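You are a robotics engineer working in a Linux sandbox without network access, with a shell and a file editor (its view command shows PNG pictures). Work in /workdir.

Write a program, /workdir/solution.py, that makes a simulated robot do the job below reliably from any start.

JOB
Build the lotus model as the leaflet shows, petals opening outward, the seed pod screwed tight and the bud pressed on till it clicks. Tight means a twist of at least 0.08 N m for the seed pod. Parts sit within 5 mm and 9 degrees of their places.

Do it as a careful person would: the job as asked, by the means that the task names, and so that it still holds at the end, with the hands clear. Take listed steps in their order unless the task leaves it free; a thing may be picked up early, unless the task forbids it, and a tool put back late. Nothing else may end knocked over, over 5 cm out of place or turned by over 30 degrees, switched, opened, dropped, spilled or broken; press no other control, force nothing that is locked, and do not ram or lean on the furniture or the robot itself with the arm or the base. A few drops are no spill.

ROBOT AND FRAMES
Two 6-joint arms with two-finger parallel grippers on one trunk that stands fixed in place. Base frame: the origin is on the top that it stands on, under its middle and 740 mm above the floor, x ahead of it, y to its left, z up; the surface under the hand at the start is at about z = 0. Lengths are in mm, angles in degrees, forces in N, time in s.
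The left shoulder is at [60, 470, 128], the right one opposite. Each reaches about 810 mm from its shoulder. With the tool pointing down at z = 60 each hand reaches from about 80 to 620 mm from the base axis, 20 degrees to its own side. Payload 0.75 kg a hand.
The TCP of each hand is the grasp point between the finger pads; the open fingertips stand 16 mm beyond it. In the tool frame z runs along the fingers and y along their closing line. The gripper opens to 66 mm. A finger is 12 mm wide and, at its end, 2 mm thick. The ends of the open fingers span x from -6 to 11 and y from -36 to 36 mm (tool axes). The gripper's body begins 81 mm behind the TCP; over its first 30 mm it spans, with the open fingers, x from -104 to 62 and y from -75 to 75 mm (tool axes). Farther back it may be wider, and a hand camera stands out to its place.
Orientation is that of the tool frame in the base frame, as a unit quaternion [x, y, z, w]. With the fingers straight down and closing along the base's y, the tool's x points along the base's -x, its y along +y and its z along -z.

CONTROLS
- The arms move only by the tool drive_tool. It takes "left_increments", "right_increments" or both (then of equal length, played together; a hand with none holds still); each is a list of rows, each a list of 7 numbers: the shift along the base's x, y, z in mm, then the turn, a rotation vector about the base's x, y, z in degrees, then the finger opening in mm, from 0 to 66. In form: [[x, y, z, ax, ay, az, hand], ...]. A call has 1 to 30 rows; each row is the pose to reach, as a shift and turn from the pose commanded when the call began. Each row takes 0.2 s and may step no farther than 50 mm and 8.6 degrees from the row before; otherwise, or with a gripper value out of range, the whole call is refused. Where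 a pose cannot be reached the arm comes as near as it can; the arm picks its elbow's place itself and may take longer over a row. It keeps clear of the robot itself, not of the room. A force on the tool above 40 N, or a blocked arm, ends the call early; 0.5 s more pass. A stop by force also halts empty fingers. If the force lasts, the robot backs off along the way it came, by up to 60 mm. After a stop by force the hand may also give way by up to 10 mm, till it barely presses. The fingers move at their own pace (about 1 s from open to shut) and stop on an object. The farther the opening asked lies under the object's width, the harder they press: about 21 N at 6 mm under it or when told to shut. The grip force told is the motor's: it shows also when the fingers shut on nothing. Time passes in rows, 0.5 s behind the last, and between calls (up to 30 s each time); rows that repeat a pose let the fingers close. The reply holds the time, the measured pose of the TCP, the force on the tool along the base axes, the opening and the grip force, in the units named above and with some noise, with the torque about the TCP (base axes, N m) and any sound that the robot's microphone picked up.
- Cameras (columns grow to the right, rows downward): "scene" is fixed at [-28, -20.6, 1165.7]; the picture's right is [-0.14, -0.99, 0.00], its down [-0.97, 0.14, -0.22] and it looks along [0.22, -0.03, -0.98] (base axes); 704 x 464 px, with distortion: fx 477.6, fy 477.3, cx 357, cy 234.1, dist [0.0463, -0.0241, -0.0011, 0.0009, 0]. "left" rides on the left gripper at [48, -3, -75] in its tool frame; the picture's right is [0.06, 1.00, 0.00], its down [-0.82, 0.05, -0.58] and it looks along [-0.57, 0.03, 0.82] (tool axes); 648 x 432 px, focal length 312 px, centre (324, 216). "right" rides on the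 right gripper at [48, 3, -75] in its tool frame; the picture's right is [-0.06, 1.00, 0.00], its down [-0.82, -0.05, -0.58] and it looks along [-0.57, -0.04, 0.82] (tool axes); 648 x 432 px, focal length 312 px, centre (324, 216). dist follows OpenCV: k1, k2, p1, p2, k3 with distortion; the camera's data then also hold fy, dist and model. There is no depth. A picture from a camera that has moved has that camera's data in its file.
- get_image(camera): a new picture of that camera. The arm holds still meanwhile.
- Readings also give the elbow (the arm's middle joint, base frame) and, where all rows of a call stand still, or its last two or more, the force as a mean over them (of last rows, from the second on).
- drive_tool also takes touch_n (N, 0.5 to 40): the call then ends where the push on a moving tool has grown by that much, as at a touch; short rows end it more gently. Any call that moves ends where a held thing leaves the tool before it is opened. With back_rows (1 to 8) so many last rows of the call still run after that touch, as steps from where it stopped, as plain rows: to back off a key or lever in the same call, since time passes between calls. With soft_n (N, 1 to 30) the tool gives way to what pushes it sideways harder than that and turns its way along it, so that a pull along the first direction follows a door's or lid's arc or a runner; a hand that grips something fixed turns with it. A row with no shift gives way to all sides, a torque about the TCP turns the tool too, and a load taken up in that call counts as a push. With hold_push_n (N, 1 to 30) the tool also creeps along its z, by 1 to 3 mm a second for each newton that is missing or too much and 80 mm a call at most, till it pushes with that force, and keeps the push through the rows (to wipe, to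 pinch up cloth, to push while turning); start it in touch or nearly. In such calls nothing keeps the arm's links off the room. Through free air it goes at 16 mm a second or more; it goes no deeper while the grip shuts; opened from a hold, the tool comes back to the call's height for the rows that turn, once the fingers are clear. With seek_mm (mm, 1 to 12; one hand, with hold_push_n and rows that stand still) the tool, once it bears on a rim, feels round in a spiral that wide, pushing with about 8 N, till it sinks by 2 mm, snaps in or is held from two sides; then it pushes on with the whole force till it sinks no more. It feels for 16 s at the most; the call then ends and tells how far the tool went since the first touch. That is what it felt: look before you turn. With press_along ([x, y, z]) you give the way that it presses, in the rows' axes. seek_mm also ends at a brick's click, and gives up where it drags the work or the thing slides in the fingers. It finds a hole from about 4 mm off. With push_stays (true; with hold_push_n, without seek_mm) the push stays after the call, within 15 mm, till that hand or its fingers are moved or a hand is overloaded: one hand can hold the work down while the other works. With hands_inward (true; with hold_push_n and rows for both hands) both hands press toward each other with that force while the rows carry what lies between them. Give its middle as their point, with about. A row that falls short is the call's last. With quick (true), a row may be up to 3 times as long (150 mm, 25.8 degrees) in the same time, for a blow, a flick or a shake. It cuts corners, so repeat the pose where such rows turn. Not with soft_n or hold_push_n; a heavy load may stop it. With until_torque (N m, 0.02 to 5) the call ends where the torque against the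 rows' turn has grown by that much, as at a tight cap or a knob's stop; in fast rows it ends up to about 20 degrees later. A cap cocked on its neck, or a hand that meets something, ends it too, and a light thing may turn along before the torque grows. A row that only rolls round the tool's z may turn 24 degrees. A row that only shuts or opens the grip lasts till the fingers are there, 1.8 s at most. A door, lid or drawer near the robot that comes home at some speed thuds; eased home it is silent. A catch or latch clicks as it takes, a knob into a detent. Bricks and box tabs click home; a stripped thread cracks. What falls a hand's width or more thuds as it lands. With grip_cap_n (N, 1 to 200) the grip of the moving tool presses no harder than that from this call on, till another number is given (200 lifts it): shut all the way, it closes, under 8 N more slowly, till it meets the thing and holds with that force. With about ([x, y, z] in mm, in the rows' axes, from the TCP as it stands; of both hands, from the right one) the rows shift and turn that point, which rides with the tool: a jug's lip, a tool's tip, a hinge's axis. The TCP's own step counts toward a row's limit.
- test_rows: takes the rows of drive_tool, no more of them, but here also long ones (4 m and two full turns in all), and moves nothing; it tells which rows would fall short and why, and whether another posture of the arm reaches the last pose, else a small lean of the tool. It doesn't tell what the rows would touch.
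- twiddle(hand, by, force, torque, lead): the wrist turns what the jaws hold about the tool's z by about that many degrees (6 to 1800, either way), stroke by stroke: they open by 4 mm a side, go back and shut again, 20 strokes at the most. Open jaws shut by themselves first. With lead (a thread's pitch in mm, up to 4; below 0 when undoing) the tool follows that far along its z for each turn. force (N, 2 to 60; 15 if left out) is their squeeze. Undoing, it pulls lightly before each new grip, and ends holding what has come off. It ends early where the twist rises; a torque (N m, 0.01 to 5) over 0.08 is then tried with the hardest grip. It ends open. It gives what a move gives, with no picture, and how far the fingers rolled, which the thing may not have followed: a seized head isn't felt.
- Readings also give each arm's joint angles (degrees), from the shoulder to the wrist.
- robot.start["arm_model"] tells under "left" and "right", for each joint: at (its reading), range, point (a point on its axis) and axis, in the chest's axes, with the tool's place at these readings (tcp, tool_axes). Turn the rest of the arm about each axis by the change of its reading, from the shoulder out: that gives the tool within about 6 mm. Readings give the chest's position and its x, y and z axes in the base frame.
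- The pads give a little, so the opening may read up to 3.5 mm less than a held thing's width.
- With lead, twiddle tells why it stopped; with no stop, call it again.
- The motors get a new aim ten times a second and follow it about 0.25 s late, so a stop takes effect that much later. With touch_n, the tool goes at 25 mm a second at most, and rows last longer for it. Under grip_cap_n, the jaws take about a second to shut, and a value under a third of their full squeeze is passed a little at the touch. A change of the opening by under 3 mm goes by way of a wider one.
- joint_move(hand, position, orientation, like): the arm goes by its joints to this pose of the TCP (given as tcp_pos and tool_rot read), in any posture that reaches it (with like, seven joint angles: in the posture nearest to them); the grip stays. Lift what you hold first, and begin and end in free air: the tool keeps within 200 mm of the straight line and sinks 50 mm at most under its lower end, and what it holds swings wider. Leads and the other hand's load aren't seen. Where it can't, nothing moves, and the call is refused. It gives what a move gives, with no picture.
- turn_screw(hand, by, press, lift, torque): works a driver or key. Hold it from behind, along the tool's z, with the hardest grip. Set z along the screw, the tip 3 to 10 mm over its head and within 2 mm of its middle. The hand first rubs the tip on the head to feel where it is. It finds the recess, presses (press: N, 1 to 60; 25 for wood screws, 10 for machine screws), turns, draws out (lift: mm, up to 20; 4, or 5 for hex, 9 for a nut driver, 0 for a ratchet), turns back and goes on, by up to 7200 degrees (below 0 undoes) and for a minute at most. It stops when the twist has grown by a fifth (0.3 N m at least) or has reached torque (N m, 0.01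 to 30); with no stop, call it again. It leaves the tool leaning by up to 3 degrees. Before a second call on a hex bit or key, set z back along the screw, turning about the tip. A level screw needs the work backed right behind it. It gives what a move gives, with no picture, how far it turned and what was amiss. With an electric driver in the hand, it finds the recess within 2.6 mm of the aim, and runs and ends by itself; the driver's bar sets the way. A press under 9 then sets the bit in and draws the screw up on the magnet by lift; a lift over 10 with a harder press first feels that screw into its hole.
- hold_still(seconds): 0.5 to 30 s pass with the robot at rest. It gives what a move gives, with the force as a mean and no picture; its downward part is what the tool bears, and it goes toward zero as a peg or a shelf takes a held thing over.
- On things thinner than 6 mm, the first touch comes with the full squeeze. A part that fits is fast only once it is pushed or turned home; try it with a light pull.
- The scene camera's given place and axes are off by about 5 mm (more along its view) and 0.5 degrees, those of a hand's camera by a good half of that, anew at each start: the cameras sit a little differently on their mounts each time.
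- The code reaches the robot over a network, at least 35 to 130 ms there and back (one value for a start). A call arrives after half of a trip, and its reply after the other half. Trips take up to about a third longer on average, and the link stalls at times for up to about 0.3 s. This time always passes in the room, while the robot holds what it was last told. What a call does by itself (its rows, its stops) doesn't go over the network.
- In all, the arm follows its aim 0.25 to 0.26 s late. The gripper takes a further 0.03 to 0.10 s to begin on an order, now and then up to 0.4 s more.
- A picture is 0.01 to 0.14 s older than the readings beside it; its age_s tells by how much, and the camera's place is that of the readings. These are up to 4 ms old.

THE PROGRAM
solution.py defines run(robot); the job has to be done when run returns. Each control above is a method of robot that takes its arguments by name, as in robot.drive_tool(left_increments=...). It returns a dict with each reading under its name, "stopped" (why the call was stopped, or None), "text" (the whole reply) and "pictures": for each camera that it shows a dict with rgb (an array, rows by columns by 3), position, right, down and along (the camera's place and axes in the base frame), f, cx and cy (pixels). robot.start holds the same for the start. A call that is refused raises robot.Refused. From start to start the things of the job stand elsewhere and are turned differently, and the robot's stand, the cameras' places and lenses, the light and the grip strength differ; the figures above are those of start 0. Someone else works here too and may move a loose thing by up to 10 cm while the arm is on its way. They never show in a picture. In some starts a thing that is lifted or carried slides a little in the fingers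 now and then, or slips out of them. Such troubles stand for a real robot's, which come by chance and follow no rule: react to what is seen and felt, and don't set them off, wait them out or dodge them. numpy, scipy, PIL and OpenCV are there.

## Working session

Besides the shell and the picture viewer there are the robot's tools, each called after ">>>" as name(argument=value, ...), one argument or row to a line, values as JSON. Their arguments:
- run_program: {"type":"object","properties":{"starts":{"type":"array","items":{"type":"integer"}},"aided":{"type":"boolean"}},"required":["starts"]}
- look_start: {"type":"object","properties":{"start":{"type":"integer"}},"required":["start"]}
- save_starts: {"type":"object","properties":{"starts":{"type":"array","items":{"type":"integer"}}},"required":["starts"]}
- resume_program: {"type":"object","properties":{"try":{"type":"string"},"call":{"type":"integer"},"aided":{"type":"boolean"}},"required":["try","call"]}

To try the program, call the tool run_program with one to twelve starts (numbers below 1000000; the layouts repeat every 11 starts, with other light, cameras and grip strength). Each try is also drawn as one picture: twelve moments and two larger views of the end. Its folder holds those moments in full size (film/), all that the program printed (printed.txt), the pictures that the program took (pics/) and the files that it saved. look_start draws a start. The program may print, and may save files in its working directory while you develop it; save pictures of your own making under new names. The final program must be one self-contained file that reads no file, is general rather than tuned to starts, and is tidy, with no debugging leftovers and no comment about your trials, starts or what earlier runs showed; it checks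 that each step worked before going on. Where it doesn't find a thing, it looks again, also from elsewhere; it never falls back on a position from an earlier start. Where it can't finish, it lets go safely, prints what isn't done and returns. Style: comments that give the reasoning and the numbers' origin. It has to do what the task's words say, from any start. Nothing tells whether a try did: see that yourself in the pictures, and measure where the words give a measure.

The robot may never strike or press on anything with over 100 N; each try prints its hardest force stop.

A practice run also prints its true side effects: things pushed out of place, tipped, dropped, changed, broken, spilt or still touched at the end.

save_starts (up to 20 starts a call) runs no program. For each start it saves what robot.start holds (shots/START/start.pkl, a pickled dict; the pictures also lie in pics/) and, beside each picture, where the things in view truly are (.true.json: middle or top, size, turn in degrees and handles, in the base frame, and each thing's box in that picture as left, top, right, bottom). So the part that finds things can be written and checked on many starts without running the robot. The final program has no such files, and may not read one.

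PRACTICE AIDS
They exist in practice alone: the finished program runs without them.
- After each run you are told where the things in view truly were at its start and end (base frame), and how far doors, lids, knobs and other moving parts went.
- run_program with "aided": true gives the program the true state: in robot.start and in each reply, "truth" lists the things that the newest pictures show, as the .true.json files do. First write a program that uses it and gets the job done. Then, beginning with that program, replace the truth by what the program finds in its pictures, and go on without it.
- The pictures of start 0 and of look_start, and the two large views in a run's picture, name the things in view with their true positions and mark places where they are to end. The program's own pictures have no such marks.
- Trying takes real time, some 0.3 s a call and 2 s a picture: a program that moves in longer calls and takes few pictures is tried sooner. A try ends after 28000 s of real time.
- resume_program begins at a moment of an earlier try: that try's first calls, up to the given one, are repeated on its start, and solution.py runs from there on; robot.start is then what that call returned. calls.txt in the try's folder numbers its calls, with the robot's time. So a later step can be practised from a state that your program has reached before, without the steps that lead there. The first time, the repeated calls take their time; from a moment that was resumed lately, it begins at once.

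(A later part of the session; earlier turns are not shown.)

```bash
cd /workdir && cat src/50_seeing.py src/55_finding.py
```

```text
# ---------------------------------------------------------------- colours and edges

def table_colour(views):
    """The table's colour to this camera.  It is the commonest greyish one, and serves as its white."""
    pixels = np.concatenate([view.rgb[5:130:5, ::5].reshape(-1, 3) for view in views]).astype(float)
    red, green, blue = np.log(pixels + 5).T
    greyish = (abs(red - green + 0.06) < 0.17) & (abs(blue - green) < 0.2) & (abs(pixels.max(1) - 142) < 98)
    return np.median(pixels[greyish], axis=0)


def view_white(view):
    """The table's colour in this picture: the exposure changes from one picture to the next."""
    if view.white is None:
        red, green, blue = np.log(view.rgb[::6, ::6].reshape(-1, 3) / view.arm.white + 0.05).T
        table = (abs(red - green) < 0.05) & (abs(blue - green) < 0.05) & (green > -0.7)
        level = np.percentile(green[table], 60) if table.sum() > 200 else 0.05
        view.white = (view.arm.white * (math.exp(level) - 0.05)).astype(np.float32)
    return view.white


def colours(view, rgb, names):
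    """How much these pixels look like each named colour, from 0 to 1.

    The measures are logarithms of ratios to the table's colour, which shade changes little.  Each ramp
    runs between what the table or the wood shows and what the parts show.
    """
    red, green, blue = np.moveaxis(np.log(rgb / view_white(view) + np.float32(0.05)), -1, 0)
    warm, cold = red - green, blue - green
    rules = {
        "petal": lambda: ramp(warm + cold + 0.3 * np.minimum(red, blue), 0.08, 0.17) * ramp(cold, -0.2, -0.1),
        "cream": lambda: ramp(blue, -0.1, 0.15) * ramp(warm, -0.03, 0.04),
        "pale": lambda: ramp(warm, 0, 0.06) * ramp(cold, -0.36, -0.26) * ramp(green, -1.7, -1.3),
        "green": lambda: ramp(warm + cold, -0.25, -0.5) * ramp(warm, 0.02, -0.1) * ramp(cold, -0.05, -0.2),
        "yellow": lambda: ramp(warm + cold, -0.2, -0.4) * ramp(warm, -0.1, -0.02) * ramp(cold, -0.35, -0.6),
        "blue": lambda: ramp(cold - warm, 0.08, 0.25),
        "wood": lambda: ramp(warm - cold, 0.15, 0.3) * ramp(abs(warm + cold + 0.1), 0.45, 0.25),
        "dark": lambda: ramp(green, -0.6, -0.8) * ramp(abs(warm - cold), 0.25, 0.15) * ramp(warm + cold, -0.4, -0.2)}
    return [rules[name]() for name in names]


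PAINT = {"base": ["blue"], "leaf": ["green"], "stem": ["green"], "stalk": ["green"], "ring": ["yellow"],
         "pod": ["yellow"], "bud": ["petal", "green", "yellow"], "large": ["petal"], "small": ["petal"],
         "left tray": ["wood"], "right tray": ["wood"], "leaflet": ["cream", "petal"]}


class Thing:
    """A part or a fixture.  Its pose is given in the frame of its holder: an arm, another part or none."""

    def __init__(self, kind, where, holder=None):
        self.kind, self.shape, self.pose, self.holder = kind, SHAPES[kind], where, holder
        self.support, self.seen = 0.0, 0       # how well the latest pictures bore it out, and how much they showed
        self.grasp = None                      # how a hand holds it
        self.seat = None                       # where it belongs on its carrier, once it is mounted
        self.flaw = None                       # what is amiss with it there

    @property
    def middle(self):
        return apply(self.place(), self.shape.centre)

    def place(self, view=None):
        """Its pose in the base frame, now or when the picture was taken."""
        return self.pose if self.holder is None else self.holder.place(view) @ self.pose

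    def carriers(self):
        """Itself and whatever it moves with."""
        if isinstance(self.holder, Thing):
            return [self] + self.holder.carriers()
        return [self, self.holder] if self.holder else [self]

    def pass_to(self, holder):
        where = self.place()
        self.pose, self.holder, self.seat = where if holder is None else inverse(holder.place()) @ where, holder, None

    def pivot(self):
        """The point about which it is apt to turn, in its holder's frame: the fingertips, its seat or its middle."""
        if isinstance(self.holder, Arm):
            return FINGERTIPS
        return apply(self.pose, self.shape.centre) if self.seat is None else self.seat[:3, 3] + Z * 8


def blockers(view, things):
    """Shapes, with their poses, that may hide something in this picture."""
    hands = [(fingers(round(opening)), view.tools[arm]) for arm, (_, opening) in view.hands.items()]
    return hands + [(thing.shape, thing.place(view)) for thing in things]


def unhidden(eye, points, shapes):
    shown = np.ones(len(points), bool)
    rays = unit(points - eye)
    for shape, where in shapes:
        middle = apply(where, shape.centre) - eye
        near = shown & (middle @ middle - np.maximum(rays @ middle, 0) ** 2 < shape.radius ** 2)
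        if near.any():
            back = inverse(where)
            shown[near] = ~shape.hides(apply(back, eye), apply(back, points[near]))
    return shown


class Edges:
    """The likeliest edges in a picture near a thing's outline, three for each point of it."""

    def __init__(self, view, thing, where, shapes, reach):
        kind, shape = thing.kind, thing.shape
        scale = view.f / norm(apply(where, shape.centre) - view.eye)
        points, across, sort = shape.outline(apply(inverse(where), view.eye), max(3.0 / scale, shape.radius / 28))
        points, across = apply(where, points), across @ where[:3, :3].T
        kept = view.frames(points)
        nearer = points + 2 * unit(view.eye - points)
        margin = across * 2 / scale                # an edge right beside a blocker can't be told from the blocker's
        kept[kept] = unhidden(view.eye, np.vstack([(nearer + margin)[kept], (nearer - margin)[kept]]), shapes).reshape(2, -1).all(0)
        self.points, self.across, self.sort = points[kept], across[kept], sort[kept]
        self.count = int(kept.sum())
        if not self.count:
            return
        pixels = view.project(self.points)
        along = unit(view.project(self.points + 0.1 * np.cross(self.across, unit(self.points - view.eye))) - pixels)
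        normal = along[:, ::-1] * [1, -1]
        self.scale = ((view.project(self.points + 0.1 * self.across) - pixels) * normal).sum(1) / 0.1
        normal *= np.sign(self.scale)[:, None]
        self.scale = np.abs(self.scale)
        self.reach = max(2.0, reach * float(np.median(self.scale)))
        step = max(0.5, self.reach / 12)
        steps = np.arange(-round(self.reach / step) - 6, round(self.reach / step) + 7) * step
        line = pixels[:, None] + steps[:, None] * normal[:, None]
        rgb = sum(view.sample(line + k * along[:, None]).astype(np.float32) for k in (-1, 0, 1)) / 3
        own = np.minimum(np.sum(colours(view, rgb, PAINT[kind]), axis=0), 1)
        if kind in BLADES:                  # a petal fades to cream toward its tab
            pale = apply(inverse(where), self.points)[:, 2] < 26
            own[pale] = np.maximum(own[pale], colours(view, rgb[pale], ["cream"])[0])
            if thing.holder:                # its shaded side is greyish: too common a colour to search by, but fit to follow
                own = np.maximum(own, 0.7 * colours(view, rgb, ["pale"])[0])
        rgb /= view_white(view)
        shades = np.dstack([rgb.mean(2), rgb[..., 0] - rgb[..., 1], rgb[..., 2] - rgb[..., 1]])
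        slope = (2 * (shades[:, 6:-4] - shades[:, 4:-6]) + 1.5 * (shades[:, 7:-3] - shades[:, 3:-7])) / (10 * step)
        steep = np.linalg.norm(slope, axis=2)
        before, here, after = steep[:, :-2], steep[:, 1:-1], steep[:, 2:]
        inside, outside = (own[:, :-12] + own[:, 2:-10]) / 2, (own[:, 10:-2] + own[:, 12:]) / 2
        # Off a contour the part's colour ends; into a hole it gets darker.
        fitting = np.choose(self.sort[:, None], [(0.1 + 0.9 * inside) * (1 - (0.8 if reach > 2 else 0.5) * outside), 0.1 + 0.4 * inside,
                                                 np.where(slope[:, 1:-1, 0] < 0, 1.0, 0.25)])
        weight = ((here > before) & (here >= after)) * fitting * here ** 2 / (here ** 2 + (0.02 / step) ** 2)
        offset = steps[6:-6] + step * 0.5 * (before - after) / np.minimum(before - 2 * here + after, -1e-6)
        best = np.argsort(-weight, axis=1)[:, :3]
        self.weights, self.offsets = np.take_along_axis(weight, best, 1), np.take_along_axis(offset, best, 1)

    def nearest(self, moved, spread):
        """For an outline that has moved so far (px): where each point's edge lies, and how sure that is."""
        chance = self.weights * np.exp(-0.5 * ((self.offsets - moved[:, None]) / spread) ** 2)
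        total = chance.sum(1)
        return (chance * self.offsets).sum(1) / (total + 1e-9), total / (total + 0.1)

    def borne_out(self, moved):
        """For each point of the contour and the holes, how well an edge meets it, from 0 to 1."""
        spread = np.maximum(0.45 + 0.1 * self.scale[:, None], 0.22 * self.reach)
        met = np.minimum(self.weights / 0.35, 1) * np.exp(-0.5 * ((self.offsets - moved[:, None]) / spread) ** 2)
        return met.max(1)[self.sort != 1]


COARSE, FINE = (9, 6, 4, 2.5, 1.5, 1), (2.5, 1.5, 1, 0.6)      # mm searched to each side, round by round


def fit(spreads, views, others, rounds=FINE, riders=(), loose=()):
    """Moves things till their outlines, and those of the `riders` on them, lie on the edges in the pictures.

    `spreads` gives, per thing, how far its pose may be off, or off its seat: x, y, z in mm, and turns in degrees
    about its pivot.  Each camera may be a little off too, those in `loose` by more.  Sets each thing's `support`,
    the share of its contour that the pictures bear out, and `seen`, the count of contour points in view.
    """
    things = list(spreads)
    drawn, size = things + [rider for rider in riders if rider not in things], 6 * len(things)
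    firsts = [thing.pose if thing.seat is None else thing.seat for thing in things]
    pivots = [thing.pivot() for thing in things]
    prior = 1 / np.concatenate([spreads[thing] for thing in things]
                               + [[2.0 if view in loose else 0.25] * 3 for view in views]) ** 2
    so_far = np.concatenate([twist_between(pose(pivot), thing.pose @ inverse(first) @ pose(pivot))
                             for thing, first, pivot in zip(things, firsts, pivots)] + [view.shift for view in views])
    for reach in rounds:
        found, shifts = [], so_far[size:].reshape(-1, 3)
        for k, view in enumerate(views):
            for thing in drawn:
                stands = view.arm not in thing.carriers()           # else it keeps its place before this camera
                shapes = blockers(view, [other for other in dict.fromkeys([*others, *drawn]) if other is not thing])
                edges = Edges(view, thing, shifted(thing.place(view), stands * shifts[k]), shapes, reach)
                if not edges.count:
                    continue
                effect = np.zeros((edges.count, len(prior)))
                effect[:, size + 3 * k:size + 3 * k + 3] = stands * edges.across
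                for i, mover in enumerate(things):
                    if mover in thing.carriers():
                        frame = mover.holder.place(view) if mover.holder else np.eye(4)
                        axes, lever = frame[:3, :3], edges.points - apply(frame, pivots[i] + so_far[6 * i:6 * i + 3])
                        effect[:, 6 * i:6 * i + 6] = np.c_[edges.across @ axes, np.cross(lever, edges.across) @ axes * RAD]
                found.append((thing, edges, effect * edges.scale[:, None]))
        step = np.zeros(len(prior))
        for narrowing in (0.6, 0.45, 0.35, 0.28):
            normal, target = np.diag(prior), -prior * so_far
            for _, edges, effect in found:
                spread = edges.reach * narrowing
                offset, sure = edges.nearest(effect @ step, spread)
                weighted = effect.T * sure / (0.5 + spread ** 2) / max(1, reach)       # far edges err together
                normal, target = normal + weighted @ effect, target + weighted @ offset
            step = np.linalg.solve(normal, target)
        so_far = so_far + step
        for i, thing in enumerate(things):
            thing.pose = turned_about(firsts[i], pivots[i], so_far[6 * i:6 * i + 6])
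    for view, shift in zip(views, so_far[size:].reshape(-1, 3)):
        view.shift = shift * (view in loose)
    for thing in drawn:
        borne = np.concatenate([edges.borne_out(effect @ step) for owner, edges, effect in found if owner is thing] + [[]])
        thing.seen, thing.support = len(borne), float(borne.sum() / max(len(borne), 40))
    DEBUG_FIT(things, views, normal, shifts)


def joint_support(things):
    """The share of all their contours that the latest fit bore out."""
    return sum(thing.support * max(thing.seen, 40) for thing in things) / max(sum(thing.seen for thing in things), 40)


def best_views(views, thing, others, count):
    """The pictures that show the most of a thing."""
    def worth(view):
        points = apply(thing.place(view), thing.shape.probes)
        points = points[view.frames(points)]
        if len(points) < 3:
            return 0
        points += (view.eye - points) * 0.01
        return unhidden(view.eye, points, blockers(view, [other for other in others if other is not thing])).sum() ** 2 / norm(points.mean(0) - view.eye) ** 1.5
    worths = np.array([worth(view) for view in views])
    return [views[k] for k in np.argsort(-worths)[:count] if worths[k] > 0.12 * worths.max()]


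# ---------------------------------------------------------------- finding things

CELL = 4.0
VOTERS = ("petal", "green", "yellow", "blue", "wood")
# Tilts about its own y in which a part comes to rest: standing, lying or upside down.
RESTS = {"base": (0,), "leaf": (0, 48, 159), "stem": (0, 72, 146), "stalk": (0, 90), "ring": (0, 30, 60, 180),
         "pod": (0, 73, 180), "bud": (0, 65, 90), "large": (42, 22, 60, 0), "small": (67, 48, 86, 0),
         "left tray": (0,), "right tray": (0,)}
YAWS = {"base": range(0, 360, 10), "left tray": (0,), "right tray": (0,)}


class Votes:
    """For each cell of a box, the share of the pictures that show each colour in its direction."""

    def __init__(self, views, low, high, known):
        self.low = np.array(low, float)
        size = np.ceil((high - self.low) / CELL).astype(int) + 1
        sums = np.zeros((size[2], size[1], size[0], len(VOTERS) + 1), np.float32)
        for view in views:
            *shares, dark = colours(view, cv2.pyrDown(view.rgb), VOTERS + ("dark",))
            clear = (1 - dark) * self.uncovered(view, known)
            layers = np.dstack([share * clear for share in shares] + [clear]).astype(np.float32)
            lens = np.array([[view.f / 2, 0, view.centre[0] / 2], [0, view.f / 2, view.centre[1] / 2], [0, 0, 1]])
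            lens = lens @ view.camera[:3, :3].T
            for k in range(size[2]):
                flat_map = lens @ np.c_[X * CELL, Y * CELL, self.low + Z * k * CELL - view.eye]
                ahead = np.add.outer(flat_map[2, 1] * np.arange(size[1]), flat_map[2, 0] * np.arange(size[0])) + flat_map[2, 2]
                near = ((ahead > 40) * (250 / np.maximum(ahead, 200)) ** 2).astype(np.float32)      # near pictures count more
                sums[k] += near[..., None] * cv2.warpPerspective(layers, flat_map, (size[0], size[1]),
                                                                 flags=cv2.INTER_LINEAR | cv2.WARP_INVERSE_MAP)
        self.shares = (sums[..., :-1] / (sums[..., -1:] + 0.3)).transpose(3, 2, 1, 0)

    @staticmethod
    def uncovered(view, known):
        """Where the picture, at half its size, shows neither the fingers nor a part already found."""
        mask = np.ones(((view.rgb.shape[0] + 1) // 2, (view.rgb.shape[1] + 1) // 2), np.uint8)
        for shape, where in blockers(view, [thing for thing in known if "tray" not in thing.kind]):
            corners = apply(where, shape.corners)
            corners = corners[((corners - view.eye) @ view.camera[:3, 2]).min(1) > 5]
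            for quad in np.clip(view.project(corners) / 2, -9999, 9999).round().astype(np.int32):
                cv2.fillConvexPoly(mask, quad, 0)
        return cv2.erode(mask, np.ones((3, 3), np.uint8))

    def of(self, kind):
        return np.minimum(sum(self.shares[VOTERS.index(name)] for name in PAINT[kind]), 1)

    def cells(self, points):
        return tuple(np.clip(np.rint((points[..., k] - self.low[k]) / CELL).astype(int), 0, self.shares.shape[k + 1] - 1)
                     for k in range(3))

    def erase(self, thing):
        """Takes back the votes that a part accounts for: its own cells and the blur above and below them."""
        mask = np.zeros(self.shares.shape[1:], bool)
        mask[self.cells(apply(thing.pose, thing.shape.skin(3)[0]))] = True
        mask = ndimage.maximum_filter(mask, (3, 3, 11))
        for name in PAINT[thing.kind]:
            self.shares[VOTERS.index(name)][mask] = 0


@functools.lru_cache(None)
def stencils(kind, tilt):
    """For a part resting at this tilt, at each yaw: its pose, points on it and points round it, about its middle."""
    shape, rot = SHAPES[kind], spin(Y * tilt)
    points, normals = shape.skin(max(3.0, shape.radius / 12))
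    on = (points - shape.centre) @ rot.T
    lift = -on[:, 2].min() * Z
    ways = np.array([flat(angle) for angle in range(0, 360, 12)])
    around = on[(on @ ways.T).argmax(0)] + 9 * ways
    on = on[(normals @ rot[2] > -0.2) & (~shape.hides(rot[2] * 900, points + 2 * rot[2]) | (kind == "stalk"))]
    on = on[np.linspace(0, len(on) - 1, 60).astype(int)]
    yaws = YAWS.get(kind, (0,) if tilt in (0, 180) and kind not in BLADES else range(0, 360, 15))
    turns = [spin(Z * yaw) for yaw in yaws]
    return (np.array([pose(lift - turn @ rot @ shape.centre, turn @ rot) for turn in turns]),
            np.array([on @ turn.T + lift for turn in turns]), np.array([around @ turn.T + lift for turn in turns]))


def guesses(votes, kind, spot):
    """For each way to rest, the poses near a spot in which the part best fills its colour's votes, with scores."""
    share, wide, chosen = votes.of(kind), min(SHAPES[kind].radius / 2.5, 28), []
    for tilt in RESTS[kind]:
        frames, on, around = stencils(kind, tilt)
        places = np.tile(np.r_[spot[:2], 4], (len(frames), 1))
        for step in (wide, wide, wide / 2.2, wide / 5):
            tried = places[:, None] + [(x * step, y * step, z) for x in (-1, 0, 1) for y in (-1, 0, 1) for z in (-4, 4)]
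            tried[..., 2] = np.clip(tried[..., 2], 0, 26)
            values = (share[votes.cells(tried[:, :, None] + on[:, None])].mean(2)
                      - 0.7 * share[votes.cells(tried[:, :, None] + around[:, None])].mean(2))
            places, scores = tried[np.arange(len(frames)), values.argmax(1)], values.max(1)
        opposite = np.where(frames[:, :2, 1] @ frames[scores.argmax(), :2, 1] < -0.5, scores, -1)
        for k in {scores.argmax(), opposite.argmax() if opposite.max() > 0 else scores.argmax()}:
            chosen.append((scores[k] + 0.04 * (tilt == RESTS[kind][0]), kind, shifted(frames[k], places[k])))
    return sorted(chosen, key=lambda guess: -guess[0])[:6]


def credit(thing):
    """How far to believe a fitted pose: its support, less for sinking into the table."""
    return thing.support - 0.03 * max(0, -3 - apply(thing.pose, thing.shape.corners)[..., 2].min())


def contest(options, views, known):
    """Fits rival poses round by round, each time dropping the worse ones; returns the winner."""
    widest = (20, 14) if "tray" in options[0].kind else ()
    for rounds, count, kept in ((widest + COARSE[:2], 3, 7), (COARSE[2:4], 4, 3), (FINE, 7, 1)):
        shown = best_views(views, options[0], known, count)
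        for thing in options:
            level = thing.kind == "base" or "tray" in thing.kind
            fit({thing: [15, 15, 3, 1, 1, 15] if level else [10, 10, 6, 12, 12, 20]}, shown, known, rounds)
        options = sorted(options, key=lambda thing: -credit(thing))[:kept]
        DEBUG_FIND('    options', *['%s %.2f' % (thing.kind, credit(thing)) for thing in options])
        options = [thing for thing in options if credit(thing) >= credit(options[0]) - 0.2]
    return options[0]


def identify(votes, kinds, spot, views, known):
    """The part that the pictures best bear out at a spot, or None."""
    options = sorted((guess for kind in kinds for guess in guesses(votes, kind, spot)), key=lambda guess: -guess[0])
    if options[0][0] < 0.25:
        return None
    best = contest([Thing(kind, where) for score, kind, where in options if score > 0.6 * options[0][0]], views, known)
    best = settle_doubts(best, views, known)
    return best if credit(best) > 0.42 else None


def settle_doubts(thing, views, known):
    """Tries the poses that only details tell from this one: the base's ends, the stem's slots, a petal's faces."""
    changes = {"base": [turned(Z, 180)], "stem": [turned(Z, 20), turned(Z, 40)],
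               "stalk": [pose(Z * -8), pose(Z * 8)]}.get(thing.kind, [])
    if "tray" in thing.kind and thing.support < 0.55:
        changes = [pose(flat(angle) * 24) for angle in range(0, 360, 60)]
    if thing.kind in BLADES:
        spine = BLADES[thing.kind].spine
        along, middle = unit(spine[-1] - spine[10]), spine[50] * 0.4 + (spine[0] + spine[-1]) * 0.3
        changes = [pose(middle) @ turned(along, 180) @ pose(-middle)]
        if thing.support < 0.75:
            changes += [pose(along * 10), pose(along * -10), pose(middle) @ turned(np.cross(along, Y), 180) @ pose(-middle)]
    return contest([thing] + [Thing(thing.kind, thing.pose @ change) for change in changes], views, known) if changes else thing


def search(wanted, views, known, low, high):
    """Looks within a box for the wanted kinds (a list, with repeats); returns the things found."""
    votes, wanted, found = Votes(views, low, high, known), list(wanted), []
    for colour in ("wood", "blue", "green", "yellow", "petal"):
        kinds = lambda: {kind for kind in wanted if PAINT[kind][0] == colour}
        if not kinds():
            continue
        blur = min(SHAPES[kind].radius if kind != "stalk" else 10 for kind in kinds()) / 3.5 / CELL
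        tall = 8 if colour != "green" else None
        strength = ndimage.gaussian_filter(votes.shares[VOTERS.index(colour)][..., :tall], (blur, blur, 1.5))
        heat = strength.max(2)
        peaks = np.argwhere((heat == ndimage.maximum_filter(heat, 2 * round(2 * blur) + 3)) & (heat > 0.25))
        for cell in sorted(peaks, key=lambda cell: -heat[tuple(cell)])[:len(wanted) + 8]:
            spot = votes.low + np.r_[cell, strength[tuple(cell)].argmax()] * CELL
            if kinds() and votes.shares[VOTERS.index(colour)][votes.cells(spot)] > 0.1:
                DEBUG_FIND('  spot', colour, spot, heat[tuple(cell)])
                thing = identify(votes, kinds(), spot, views, known + found)
                if thing and not any(other.kind == thing.kind and norm(other.middle - thing.middle) < 15 for other in known + found):
                    found.append(thing)
                    wanted.remove(thing.kind)
                    votes.erase(thing)
    return found


def find_leaflet(points, views):
    """Most of the raised features lie on the leaflet's print, which leans back by 30 degrees."""
    points = points[points[:, 2] > 35]
    best = np.zeros(0, bool)
    for yaw in np.arange(-30, 30, 0.5):
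        depth = points @ flat(yaw) - points[:, 2] * math.tan(30 * RAD)
        on = abs(depth - np.median(depth)) < 3
        if on.sum() > best.sum():
            best, turn, foot = on, yaw, np.median(depth)
    if best.sum() < 40:
        raise Failed("the leaflet was not found")
    side = np.percentile(points[best] @ flat(turn + 90), [1, 99]).mean()
    leaflet = Thing("leaflet", turned(Z, turn) @ pose((foot, side, 0)))
    fit({leaflet: [1, 15, 1, 0.2, 0.2, 0.5]}, best_views(views, leaflet, [], 8), [], (16, 12) + COARSE[:4])
    return leaflet
```

```bash
cd /workdir && cat src/60_room.py src/70_grasps.py
```

```text
# ---------------------------------------------------------------- keeping clear

def beads(start, end, radius, count):
    return [(*point, radius) for point in np.linspace(start, end, count)]


@functools.lru_cache(None)
def hand_balls(opening):
    """Balls (x, y, z, radius) in the tool frame that fill the fingers and the hand's body."""
    balls = []
    for z in (15, 12, 8, 3, -3, -11, -21, -34, -50, -66):
        low, high, pad, thick = finger_cut(z)
        radius = max(1.2, 0.55 * thick)
        for side in (-1, 1):
            y = side * (opening / 2 + pad + thick / 2)
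            balls += beads((low + 0.8 * radius, y, z), (high - 0.8 * radius, y, z), radius, 4 if z > 10 else 3)
    for x in (-17, 13):                                              # the rail that the fingers run on
        balls += beads((x, -60, -98), (x, 60, -98), 25, 5)
    for z in (-102, -132):                                           # the motor, on the side away from the camera
        balls += beads((-84, 0, z), (-40, 0, z), 35, 3)
    balls += [(50, 0, -80, 19), (42, 0, -104, 23)]                   # the camera
    balls += beads((0, 0, -135), (0, 0, -200), 41, 3)
    return np.array(balls, float)


def arm_balls(arm, joints):
    """Balls along the upper arm and forearm, for joint angles of shape (n, 6)."""
    _, axes, points = chain(arm.shoulder, joints + arm.offsets)
    shoulder, elbow, wrist = points[:, 1], points[:, 2], points[:, 4]
    ahead = np.cross(axes[:, 1], unit(elbow - shoulder))
    bend = elbow - CRANK * unit(ahead + unit(elbow - shoulder) * CRANK / UPPER)
    upper = np.linspace(shoulder, bend, 7, axis=1)[:, 2:]
    lower = np.linspace(elbow, wrist, 8, axis=1)
    return np.concatenate([upper, lower], 1), np.r_[[42] * 4, 48, 52, 45, 42, 42, 40, 40, 40, 42]


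@functools.lru_cache(None)
def part_balls(kind):
    points = SHAPES[kind].skin(6.0)[0]
    return np.c_[points[::max(1, len(points) // 90)], np.full(len(points), 1.5)[::max(1, len(points) // 90)]]


def posed(tools, balls):
    """The balls' centres for each of the poses."""
    return np.einsum("nij,mj->nmi", tools[:, :3, :3], balls[:, :3]) + tools[:, None, :3, 3]


def gaps_to(shape, where, centres, radii, care):
    """How far each ball stays from a shape, up to `care`."""
    local = apply(inverse(where), centres)
    if shape.blocks is not None:
        beyond = np.maximum(shape.blocks[0] - local[..., None, :], local[..., None, :] - shape.blocks[1])
        return np.minimum((np.linalg.norm(np.maximum(beyond, 0), axis=-1) + np.minimum(beyond.max(-1), 0)).min(-1) - radii, care)
    gaps = np.linalg.norm(np.maximum(abs(local - shape.centre) - shape.half, 0), axis=-1) - radii
    near = gaps < care
    gaps[near] = shape.tree.query(local[near], distance_upper_bound=care + 55)[0] - np.broadcast_to(radii, near.shape)[near]
    return np.minimum(gaps, care)


CAMERA, GAZE = np.array([48.0, 0, -75]), spin(Y * -18) @ Z      # in the tool frame; the gaze passes the fingertips


def looking_at(spot, distance, pitches):
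    """Tool poses all round a spot in which the camera sees it from that far."""
    return np.array([hand_pose(spot, yaw, pitch) @ pose(-CAMERA - GAZE * distance) for yaw in range(0, 360, 15) for pitch in pitches])


class Room:
    """Everything that the arms must keep clear of, and ways round it."""
    CARE = 22.0                     # clearances beyond this are all the same
    GRAZE = 2.5                     # the fingertips may graze what a petal lies on: its rim is only 3 to 11 mm up

    def __init__(self, link):
        self.link, self.arms = link, link.arms
        self.feet = {arm: Thing("foot", pose(arm.shoulder * [1, 1, 0] + 4.5 * X)) for arm in self.arms}
        self.things = [Thing("pole", pose()), *self.feet.values()]
        self.table, self.right_wall, self.back_wall = 0.0, -640.0, 700.0
        self.chance = np.random.default_rng(0)
        self.mishaps = []           # tool poses in which a grasp has failed

    def the(self, kind):
        return next((thing for thing in self.things if thing.kind == kind), None)

    def model(self):
        """The base and all that is mounted on it."""
        return [thing for thing in self.things if self.the("base") in thing.carriers()]

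    def gaps(self, centres, radii, skip=()):
        """The least clearance of each set of balls from the table, the walls and the things that no hand holds."""
        lifted = centres + np.outer(radii < 3, Z * self.GRAZE)
        gaps = np.min([lifted[..., 2] - self.table, centres[..., 1] - self.right_wall, self.back_wall - centres[..., 0]], axis=0)
        least = np.minimum((gaps - radii).min(1), self.CARE)
        low, high = (centres - radii[:, None]).min(1), (centres + radii[:, None]).max(1)
        for thing in self.things:
            if thing not in skip and isinstance(thing.carriers()[-1], Thing):
                where, balls = thing.place(), lifted if "tray" in thing.kind else centres
                middle, half = apply(where, thing.shape.centre), abs(where[:3, :3]) @ thing.shape.half + self.CARE
                near = np.all((low < middle + half) & (high > middle - half), axis=1) & (least > -2)
                if near.any():
                    least[near] = np.minimum(least[near], gaps_to(thing.shape, where, balls[near], radii, self.CARE).min(1))
        return least

    def body(self, arm, joints, opening, load=None):
        """Centres and radii of the balls of the hand, its load (kind and pose in the tool frame) and the arm."""
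        balls = hand_balls(round(opening))
        if load:
            held = part_balls(load[0])
            balls = np.vstack([np.c_[apply(load[1], held[:, :3]), held[:, 3]], balls])
        links, radii = arm_balls(arm, joints)
        return np.concatenate([posed(arm.tool_at(joints), balls), links], 1), np.r_[balls[:, 3], radii]

    def held_by(self, arm):
        return next((thing for thing in self.things if thing.holder is arm), None)

    def load(self, arm):
        thing = self.held_by(arm)
        return (thing.kind, thing.pose) if thing else None

    def clearance(self, arm, joints, opening, load=None, skip=(), other=None):
        """The clearance at each of these joint angles; from the `other` arm too, as it now stands."""
        joints = np.reshape(joints, (-1, 6))
        centres, radii = self.body(arm, joints, opening, load)
        least = self.gaps(centres, radii, skip)
        # The robot keeps a hand off its arm's foot by the readings and aims, which lie up to 15 mm from the truth.
        foot, balls = self.feet[arm], hand_balls(round(opening))
        as_read = posed(chain(arm.shoulder, joints)[0], balls)
        least = np.minimum(least, gaps_to(foot.shape, foot.pose, as_read, balls[:, 3] + 5, self.CARE).min(1))
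        # The hand can fold back against its own upper arm, whose five balls come thirteenth from last.
        apart = np.linalg.norm(centres[:, -40:-13, None] - centres[:, None, -13:-8], axis=3) - radii[-40:-13, None] - radii[-13:-8]
        least = np.minimum(least, apart.min((1, 2)))
        if other:
            theirs, sizes = self.body(other, other.joints[None], other.opening, self.load(other))
            if np.linalg.norm(centres[:, ::4, None] - theirs[0, ::4], axis=3).min() < 220:
                least = np.minimum(least, [(cdist(own, theirs[0]) - radii[:, None] - sizes).min() for own in centres])
        return least

    def partner(self, arm):
        return self.arms[1 - self.arms.index(arm)]

    def route(self, arm, goal):
        """Joint angles by way of which the arm gets to the goal with room to spare (a lazy roadmap)."""
        start = arm.joints
        if not within_range(goal, give=4):
            raise Failed("the %s arm can't reach that far" % arm.name)
        state = (max(arm.opening, arm.gap), self.load(arm), (), self.partner(arm))
        nodes = [start, goal]
        ends = self.clearance(arm, nodes, *state)
        for joints, way in itertools.product(nodes[:2], (Z * 45, Z * 110, Z * 190, Z * 70 - flat(start[0]) * 70, Z * 70 - flat(goal[0]) * 70)):
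            nodes.append(arm.joints_for(shifted(arm.tool_at(joints), way)))
        nodes += [np.r_[a[0], lean, bend, b[3], 80, b[5]] for a in nodes[:2] for b in nodes[:2] for lean, bend in ((-15, 90), (-35, 120))]
        for spare in (16, 16, 10, 6):
            nodes[2:] = [node for node in nodes[2:] if within_range(node)]
            points = np.array(nodes)
            points = points[np.r_[True, True, self.clearance(arm, points[2:], *state) > spare]]
            costs = np.linalg.norm((points[:, None] - points) * [1, 1, 1, 0.5, 0.6, 0.4], axis=2) + 8
            checked = set()
            for _ in range(60):
                lengths, before = dijkstra(costs, indices=1, return_predecessors=True)
                if not np.isfinite(lengths[0]):
                    break
                order = [0]
                while order[-1] != 1:
                    order.append(before[order[-1]])
                for i, j in zip(order, order[1:]):
                    if (i, j) not in checked:
                        along = np.linspace(points[i], points[j], 3 + int(costs[i, j] / 2))
                        tcps = arm.tool_at(np.vstack([along, start, goal]))[:, :3, 3]
                        # At its ends the way may be as tight as they are, and widens from there.
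                        allowed = np.minimum(spare, (ends - 0.7 + 0.12 * cdist(tcps[:-2], tcps[-2:])).min(1))
                        if np.any(self.clearance(arm, along, *state) < allowed):
                            costs[i, j] = costs[j, i] = 0
                            break
                        checked.add((i, j))
                else:
                    return list(points[order[1:]])
            share = self.chance.random((25, 1))
            nodes += list(start * share + goal * (1 - share) + [0, -15, 0, 0, 0, 0] + self.chance.normal(size=(25, 6)) * [15, 18, 22, 30, 25, 40])
        raise Failed("no free way for the %s arm" % arm.name)

    def travel(self, arm, goal, rest=0):
        """Goes to these joint angles, slowing at each corner."""
        corners, rows = [arm.joints] + self.route(arm, goal), []
        for start, end in zip(corners, corners[1:]):
            if abs(end - start).max() > 0.05:
                rows += arm.paced([end], start=start)
        aims = arm.aims_along(rows or [goal])
        self.link.drive({arm: aims + aims[-1:] * rest})

    def park(self, arm):
        home = arm.joints_for(mirrored(arm, *HOME))
        if abs(arm.joints - home)[:3].max() > 8:
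            self.travel(arm, home)

    def postures(self, arm, tools, opening, load=None, skip=(), margin=1.5):
        """For each tool pose a cost for strain and tight room; it is infinite where the pose can't be."""
        joints = arm.joints_for(np.asarray(tools))
        costs = strain(joints)
        able = np.isfinite(costs)
        if able.any():
            room = self.clearance(arm, joints[able], opening, load, skip)
            costs[able] += np.where(room > margin, 4 * ramp(room, margin + 6, margin) ** 2, np.inf)
        return costs

    def way_out(self, arm, joints, opening, length, skip=(), margin=1.0):
        """A clear straight move of the open hand away from these joint angles, back along the fingers or upward."""
        tool = arm.tool_at(joints)
        inward = unit((arm.shoulder - tool[:3, 3]) * [1, 1, 0])
        for way in (-tool[:3, 2], unit(Z - tool[:3, 2]), Z, unit(Z - tool[:3, 2] + 0.5 * inward), unit(inward * 0.5 - tool[:3, 2])):
            path = arm.line(joints, shifted(tool, way * length))
            if path and self.clearance(arm, path, opening, skip=skip).min() > margin:
                return path
        return None

    def lookout(self, arm, points, busy, face=None):
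        """Joint angles from which this hand watches the other at work, or None.

        The other arm goes through the joint angles `busy`.  The best place shows the most of the points, crosswise
        to the working hand's own camera, and looks squarely on the `face` (a normal) of a flat part.
        """
        other, spot = self.partner(arm), points.mean(0)
        tools = np.concatenate([looking_at(spot, distance, (-5, 10, 25, 40, 55)) for distance in (175, 215, 270)])
        costs, joints, eyes = self.postures(arm, tools, 66, margin=14) / 3, arm.joints_for(tools), posed(tools, CAMERA[None])[:, 0]
        theirs, sizes = self.body(other, np.array(busy), 44)
        sights, own = unit(spot - eyes), unit(spot - apply(other.tool_at(busy[0]), CAMERA))
        costs += np.linalg.norm(eyes - spot, axis=1) / 60 + 4 * (sights @ own) ** 2 + self.chance.random(len(costs))
        if face is not None:
            costs += 6 * ramp(abs(sights @ face), 0.8, 0.2)
        shapes, best = [(thing.shape, thing.place()) for thing in self.things if thing.holder is not other], (np.inf, None)
        for k in np.argsort(costs):
            if costs[k] >= best[0]:
                break
            centres, radii = self.body(arm, joints[k:k + 1], 66)
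            if min((cdist(centres[0], each) - radii[:, None] - sizes).min() for each in theirs) > 22:
                aside = np.linalg.norm(np.cross(unit(points - eyes[k])[:, None], theirs[0] - eyes[k]), axis=2)
                shown = unhidden(eyes[k], points + 2 * unit(eyes[k] - points), shapes) & (aside > sizes).all(1)
                best = min(best, (costs[k] + 8 * (1 - shown.mean()), joints[k]), key=lambda option: option[0])
        return best[1]

    def viewpoints(self, arm, spot, distance, count):
        """Joint angles from which the hand's camera sees a spot from different sides, in the order of its roll."""
        tools = looking_at(spot, distance, (-5, 10, 25))
        costs, chosen = self.postures(arm, tools, 66, margin=15), []
        ways = tools[:, :3, :3] @ GAZE
        while len(chosen) < count and np.isfinite(costs).any():
            apart = cdist(ways, ways[chosen]).min(1) if chosen else np.linalg.norm(ways[:, :2], axis=1)
            chosen.append(np.argmin(costs - 8 * apart))
            costs[chosen[-1]] = np.inf
        found = sorted(arm.joints_for(tools[chosen]), key=lambda joints: joints[5])
        return found[::-1] if arm.joints[5] > 0 else found


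# ---------------------------------------------------------------- ways to hold a part

class Grasp:
    """The tool's pose in a part's frame, with the part's width there and the opening to come in with.

    `cost` rates the hold itself; `fitting` rates it for putting the part into the model, None if unfit.
    Grasps of one name differ only by the part's symmetry.
    """

    def __init__(self, name, point, along, closing, down, bite, width, spare, cost, fitting=None, middle=3.1):
        rot = np.c_[np.cross(closing, along), closing, along]
        down = down @ rot
        # The fingertips end at z = 16 and span x = -2 to 8.2; their leading corner passes the point by `bite`.
        lead = np.clip(down[0] / 0.2, -1, 1)
        inward = np.array([-0.6 * lead, 0, -0.8])
        self.tool = pose(point, rot) @ pose(inward * bite / (inward @ down) - [middle + 5.1 * lead, 0, 16])
        self.name, self.point, self.cost, self.fitting = name, point, cost, fitting
        self.width, self.opening = width, min(66, round(width + 2 * spare))


# Where a turned part can be held: the height on it, its width there, the bite, and the least and the
# greatest lean of the tool from straight down the part's axis.  The first place serves for fitting it.
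NECKS = {"leaf": [(54.5, 17.3, 5, 0, 45), (22, 7.8, 6, 90, 150)],
         "stem": [(102.5, 15.8, 6, 0, 45), (45, 12.4, 7, 75, 135)],
         "ring": [(19, 35.6, 12, 0, 30), (6, 24.4, 6, 60, 180)],
         "pod": [(26, 31.7, 8, 0, 135), (4, 19.3, 5, 90, 180)],
         "stalk": [(124, 9.8, 8, 0, 105), (70, 9.8, 6, 60, 120), (14, 9.8, 6, 75, 180)],
         "bud": [(28.5, 33.2, 8, 0, 135), (4.5, 16.9, 5, 90, 180)]}
# Leans in which a part can be fitted, from, best, to.  A lean above zero lowers the camera, so that it sees
# under the part; the pod is turned about the tool's axis and so has to be held right on it.
FITTING_LEANS = {"leaf": (-30, 0, 45), "stem": (-30, 10, 45), "ring": (-15, 5, 30), "pod": (0, 0, 0),
                 "stalk": (0, 25, 30), "bud": (0, 35, 75)}


def round_grasps(kind):
    low, best, high = FITTING_LEANS[kind]
    for k, (height, width, bite, least, most) in enumerate(NECKS[kind]):
        for lean, yaw in itertools.product(range(-165, 181, 15), range(0, 360, 15)):
            if least <= abs(lean) <= most:
                along = flat(yaw) * math.sin(lean * RAD) - Z * math.cos(lean * RAD)
                down = unit(along - Z) if abs(lean) <= 45 else along
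                fitting = ((lean - best) / 30) ** 2 if k == 0 and low <= lean <= high else None
                yield Grasp("round %d %d %d" % (k, lean, yaw % 60 * (kind == "stem")), Z * height, along, flat(yaw + 90), down, bite,
                            width, 6.5, k + 0.3 * abs(math.sin(2 * lean * RAD)), fitting, 0 if (kind, lean) == ("pod", 0) else 3.1)


def blade_grasps(kind):
    """A lying petal is taken across its width or by its tab.  It is fitted held flat near its tip: only so do the
    fingers keep off its neighbours, and only so does the camera see the slot."""
    blade, leans = BLADES[kind], (-45, -30, -15, 0, 15, 30, 45)
    # A grip askew is still within the pads' friction, and lets the hand lean aside where room or reach is short.
    for (share, skew), side in itertools.product(((0.45, 0), (0.55, 0), (0.65, 0), (0.55, 22), (0.55, -22)), (1, -1)):
        rim, normal = blade.cut(share, [1])
        middle, closing = rim[0] * [1, 0, 1] - normal * blade.THICK / 2, spin(normal * skew) @ Y
        for lean, face, bite in itertools.product(leans, (1, -1), (3.2, 4.8, 8.5)):
            along = -face * normal * math.cos(lean * RAD) - np.cross(closing, normal) * math.sin(lean * RAD)
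            yield Grasp("across %.2f %d %d %d %d %.0f" % (share, skew, side, lean, face, bite), middle, along, side * closing,
                        -face * normal, bite, 2 * rim[0, 1] / math.cos(skew * RAD), 6,
                        (lean / 40) ** 2 + 10 / bite - 1 + 5 * abs(share - 0.55) + abs(skew) / 9)
    for lean, side, face, bite in itertools.product(range(-45, 61, 15), (1, -1), (1, -1), (2.5, 5)):
        along = face * X * math.cos(lean * RAD) + Z * math.sin(lean * RAD)
        yield Grasp("tab %d %d %d %.0f" % (side, lean, face, bite), Z * 10, along, side * Y, along, bite, blade.TAB_WIDE, 5.5,
                    1.5 + (lean / 60) ** 2 + 5 / bite - 1)
    for lean, yaw in itertools.product((-40, 0, 40), range(0, 360, 90)):
        along = Z * math.cos(lean * RAD) + flat(yaw + 90) * math.sin(lean * RAD)
        yield Grasp("end %d %d" % (yaw, lean), Z * 6, along, flat(yaw), along, 4.5, blade.TAB_WIDE if yaw % 180 else blade.TAB_THICK, 6.5,
                    (lean / 50) ** 2 + 0.3 * bool(yaw % 180))
    face, normal = blade.cut(0.7, [0])
    for lean, side in itertools.product(range(-60, 61, 15), (1, -1)):
        along = Y * math.sin(lean * RAD) - np.cross(Y, normal) * math.cos(lean * RAD)
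        yield Grasp("flat %d %d" % (side, lean), face[0] - normal * blade.THICK / 2, along, side * normal, along, 6, 3, 6.5,
                    0.5, (lean / 35) ** 2)


@functools.lru_cache(None)
def grasps(kind):
    """All the ways to hold a part in which the open hand stays off it."""
    found, clear = list(round_grasps(kind) if kind in NECKS else blade_grasps(kind)), {}
    for grasp in found:
        if grasp.name not in clear:
            balls = hand_balls(grasp.opening)
            clear[grasp.name] = gaps_to(SHAPES[kind], np.eye(4), apply(grasp.tool, balls[:, :3]), balls[:, 3], 5).min() > 0.8
    return [grasp for grasp in found if clear[grasp.name]]


def hands_clear(between, opening, other_opening, margin=4):
    """Whether two open hands, the second at this pose in the first one's frame, stay apart."""
    if between[2, 2] > 0.3:                    # under about 70 degrees apart their bodies meet
        return False
    ours, theirs = hand_balls(opening), hand_balls(other_opening)
    return (cdist(ours[:, :3], apply(between, theirs[:, :3])) - ours[:, 3:] - theirs[:, 3]).min() > margin
```

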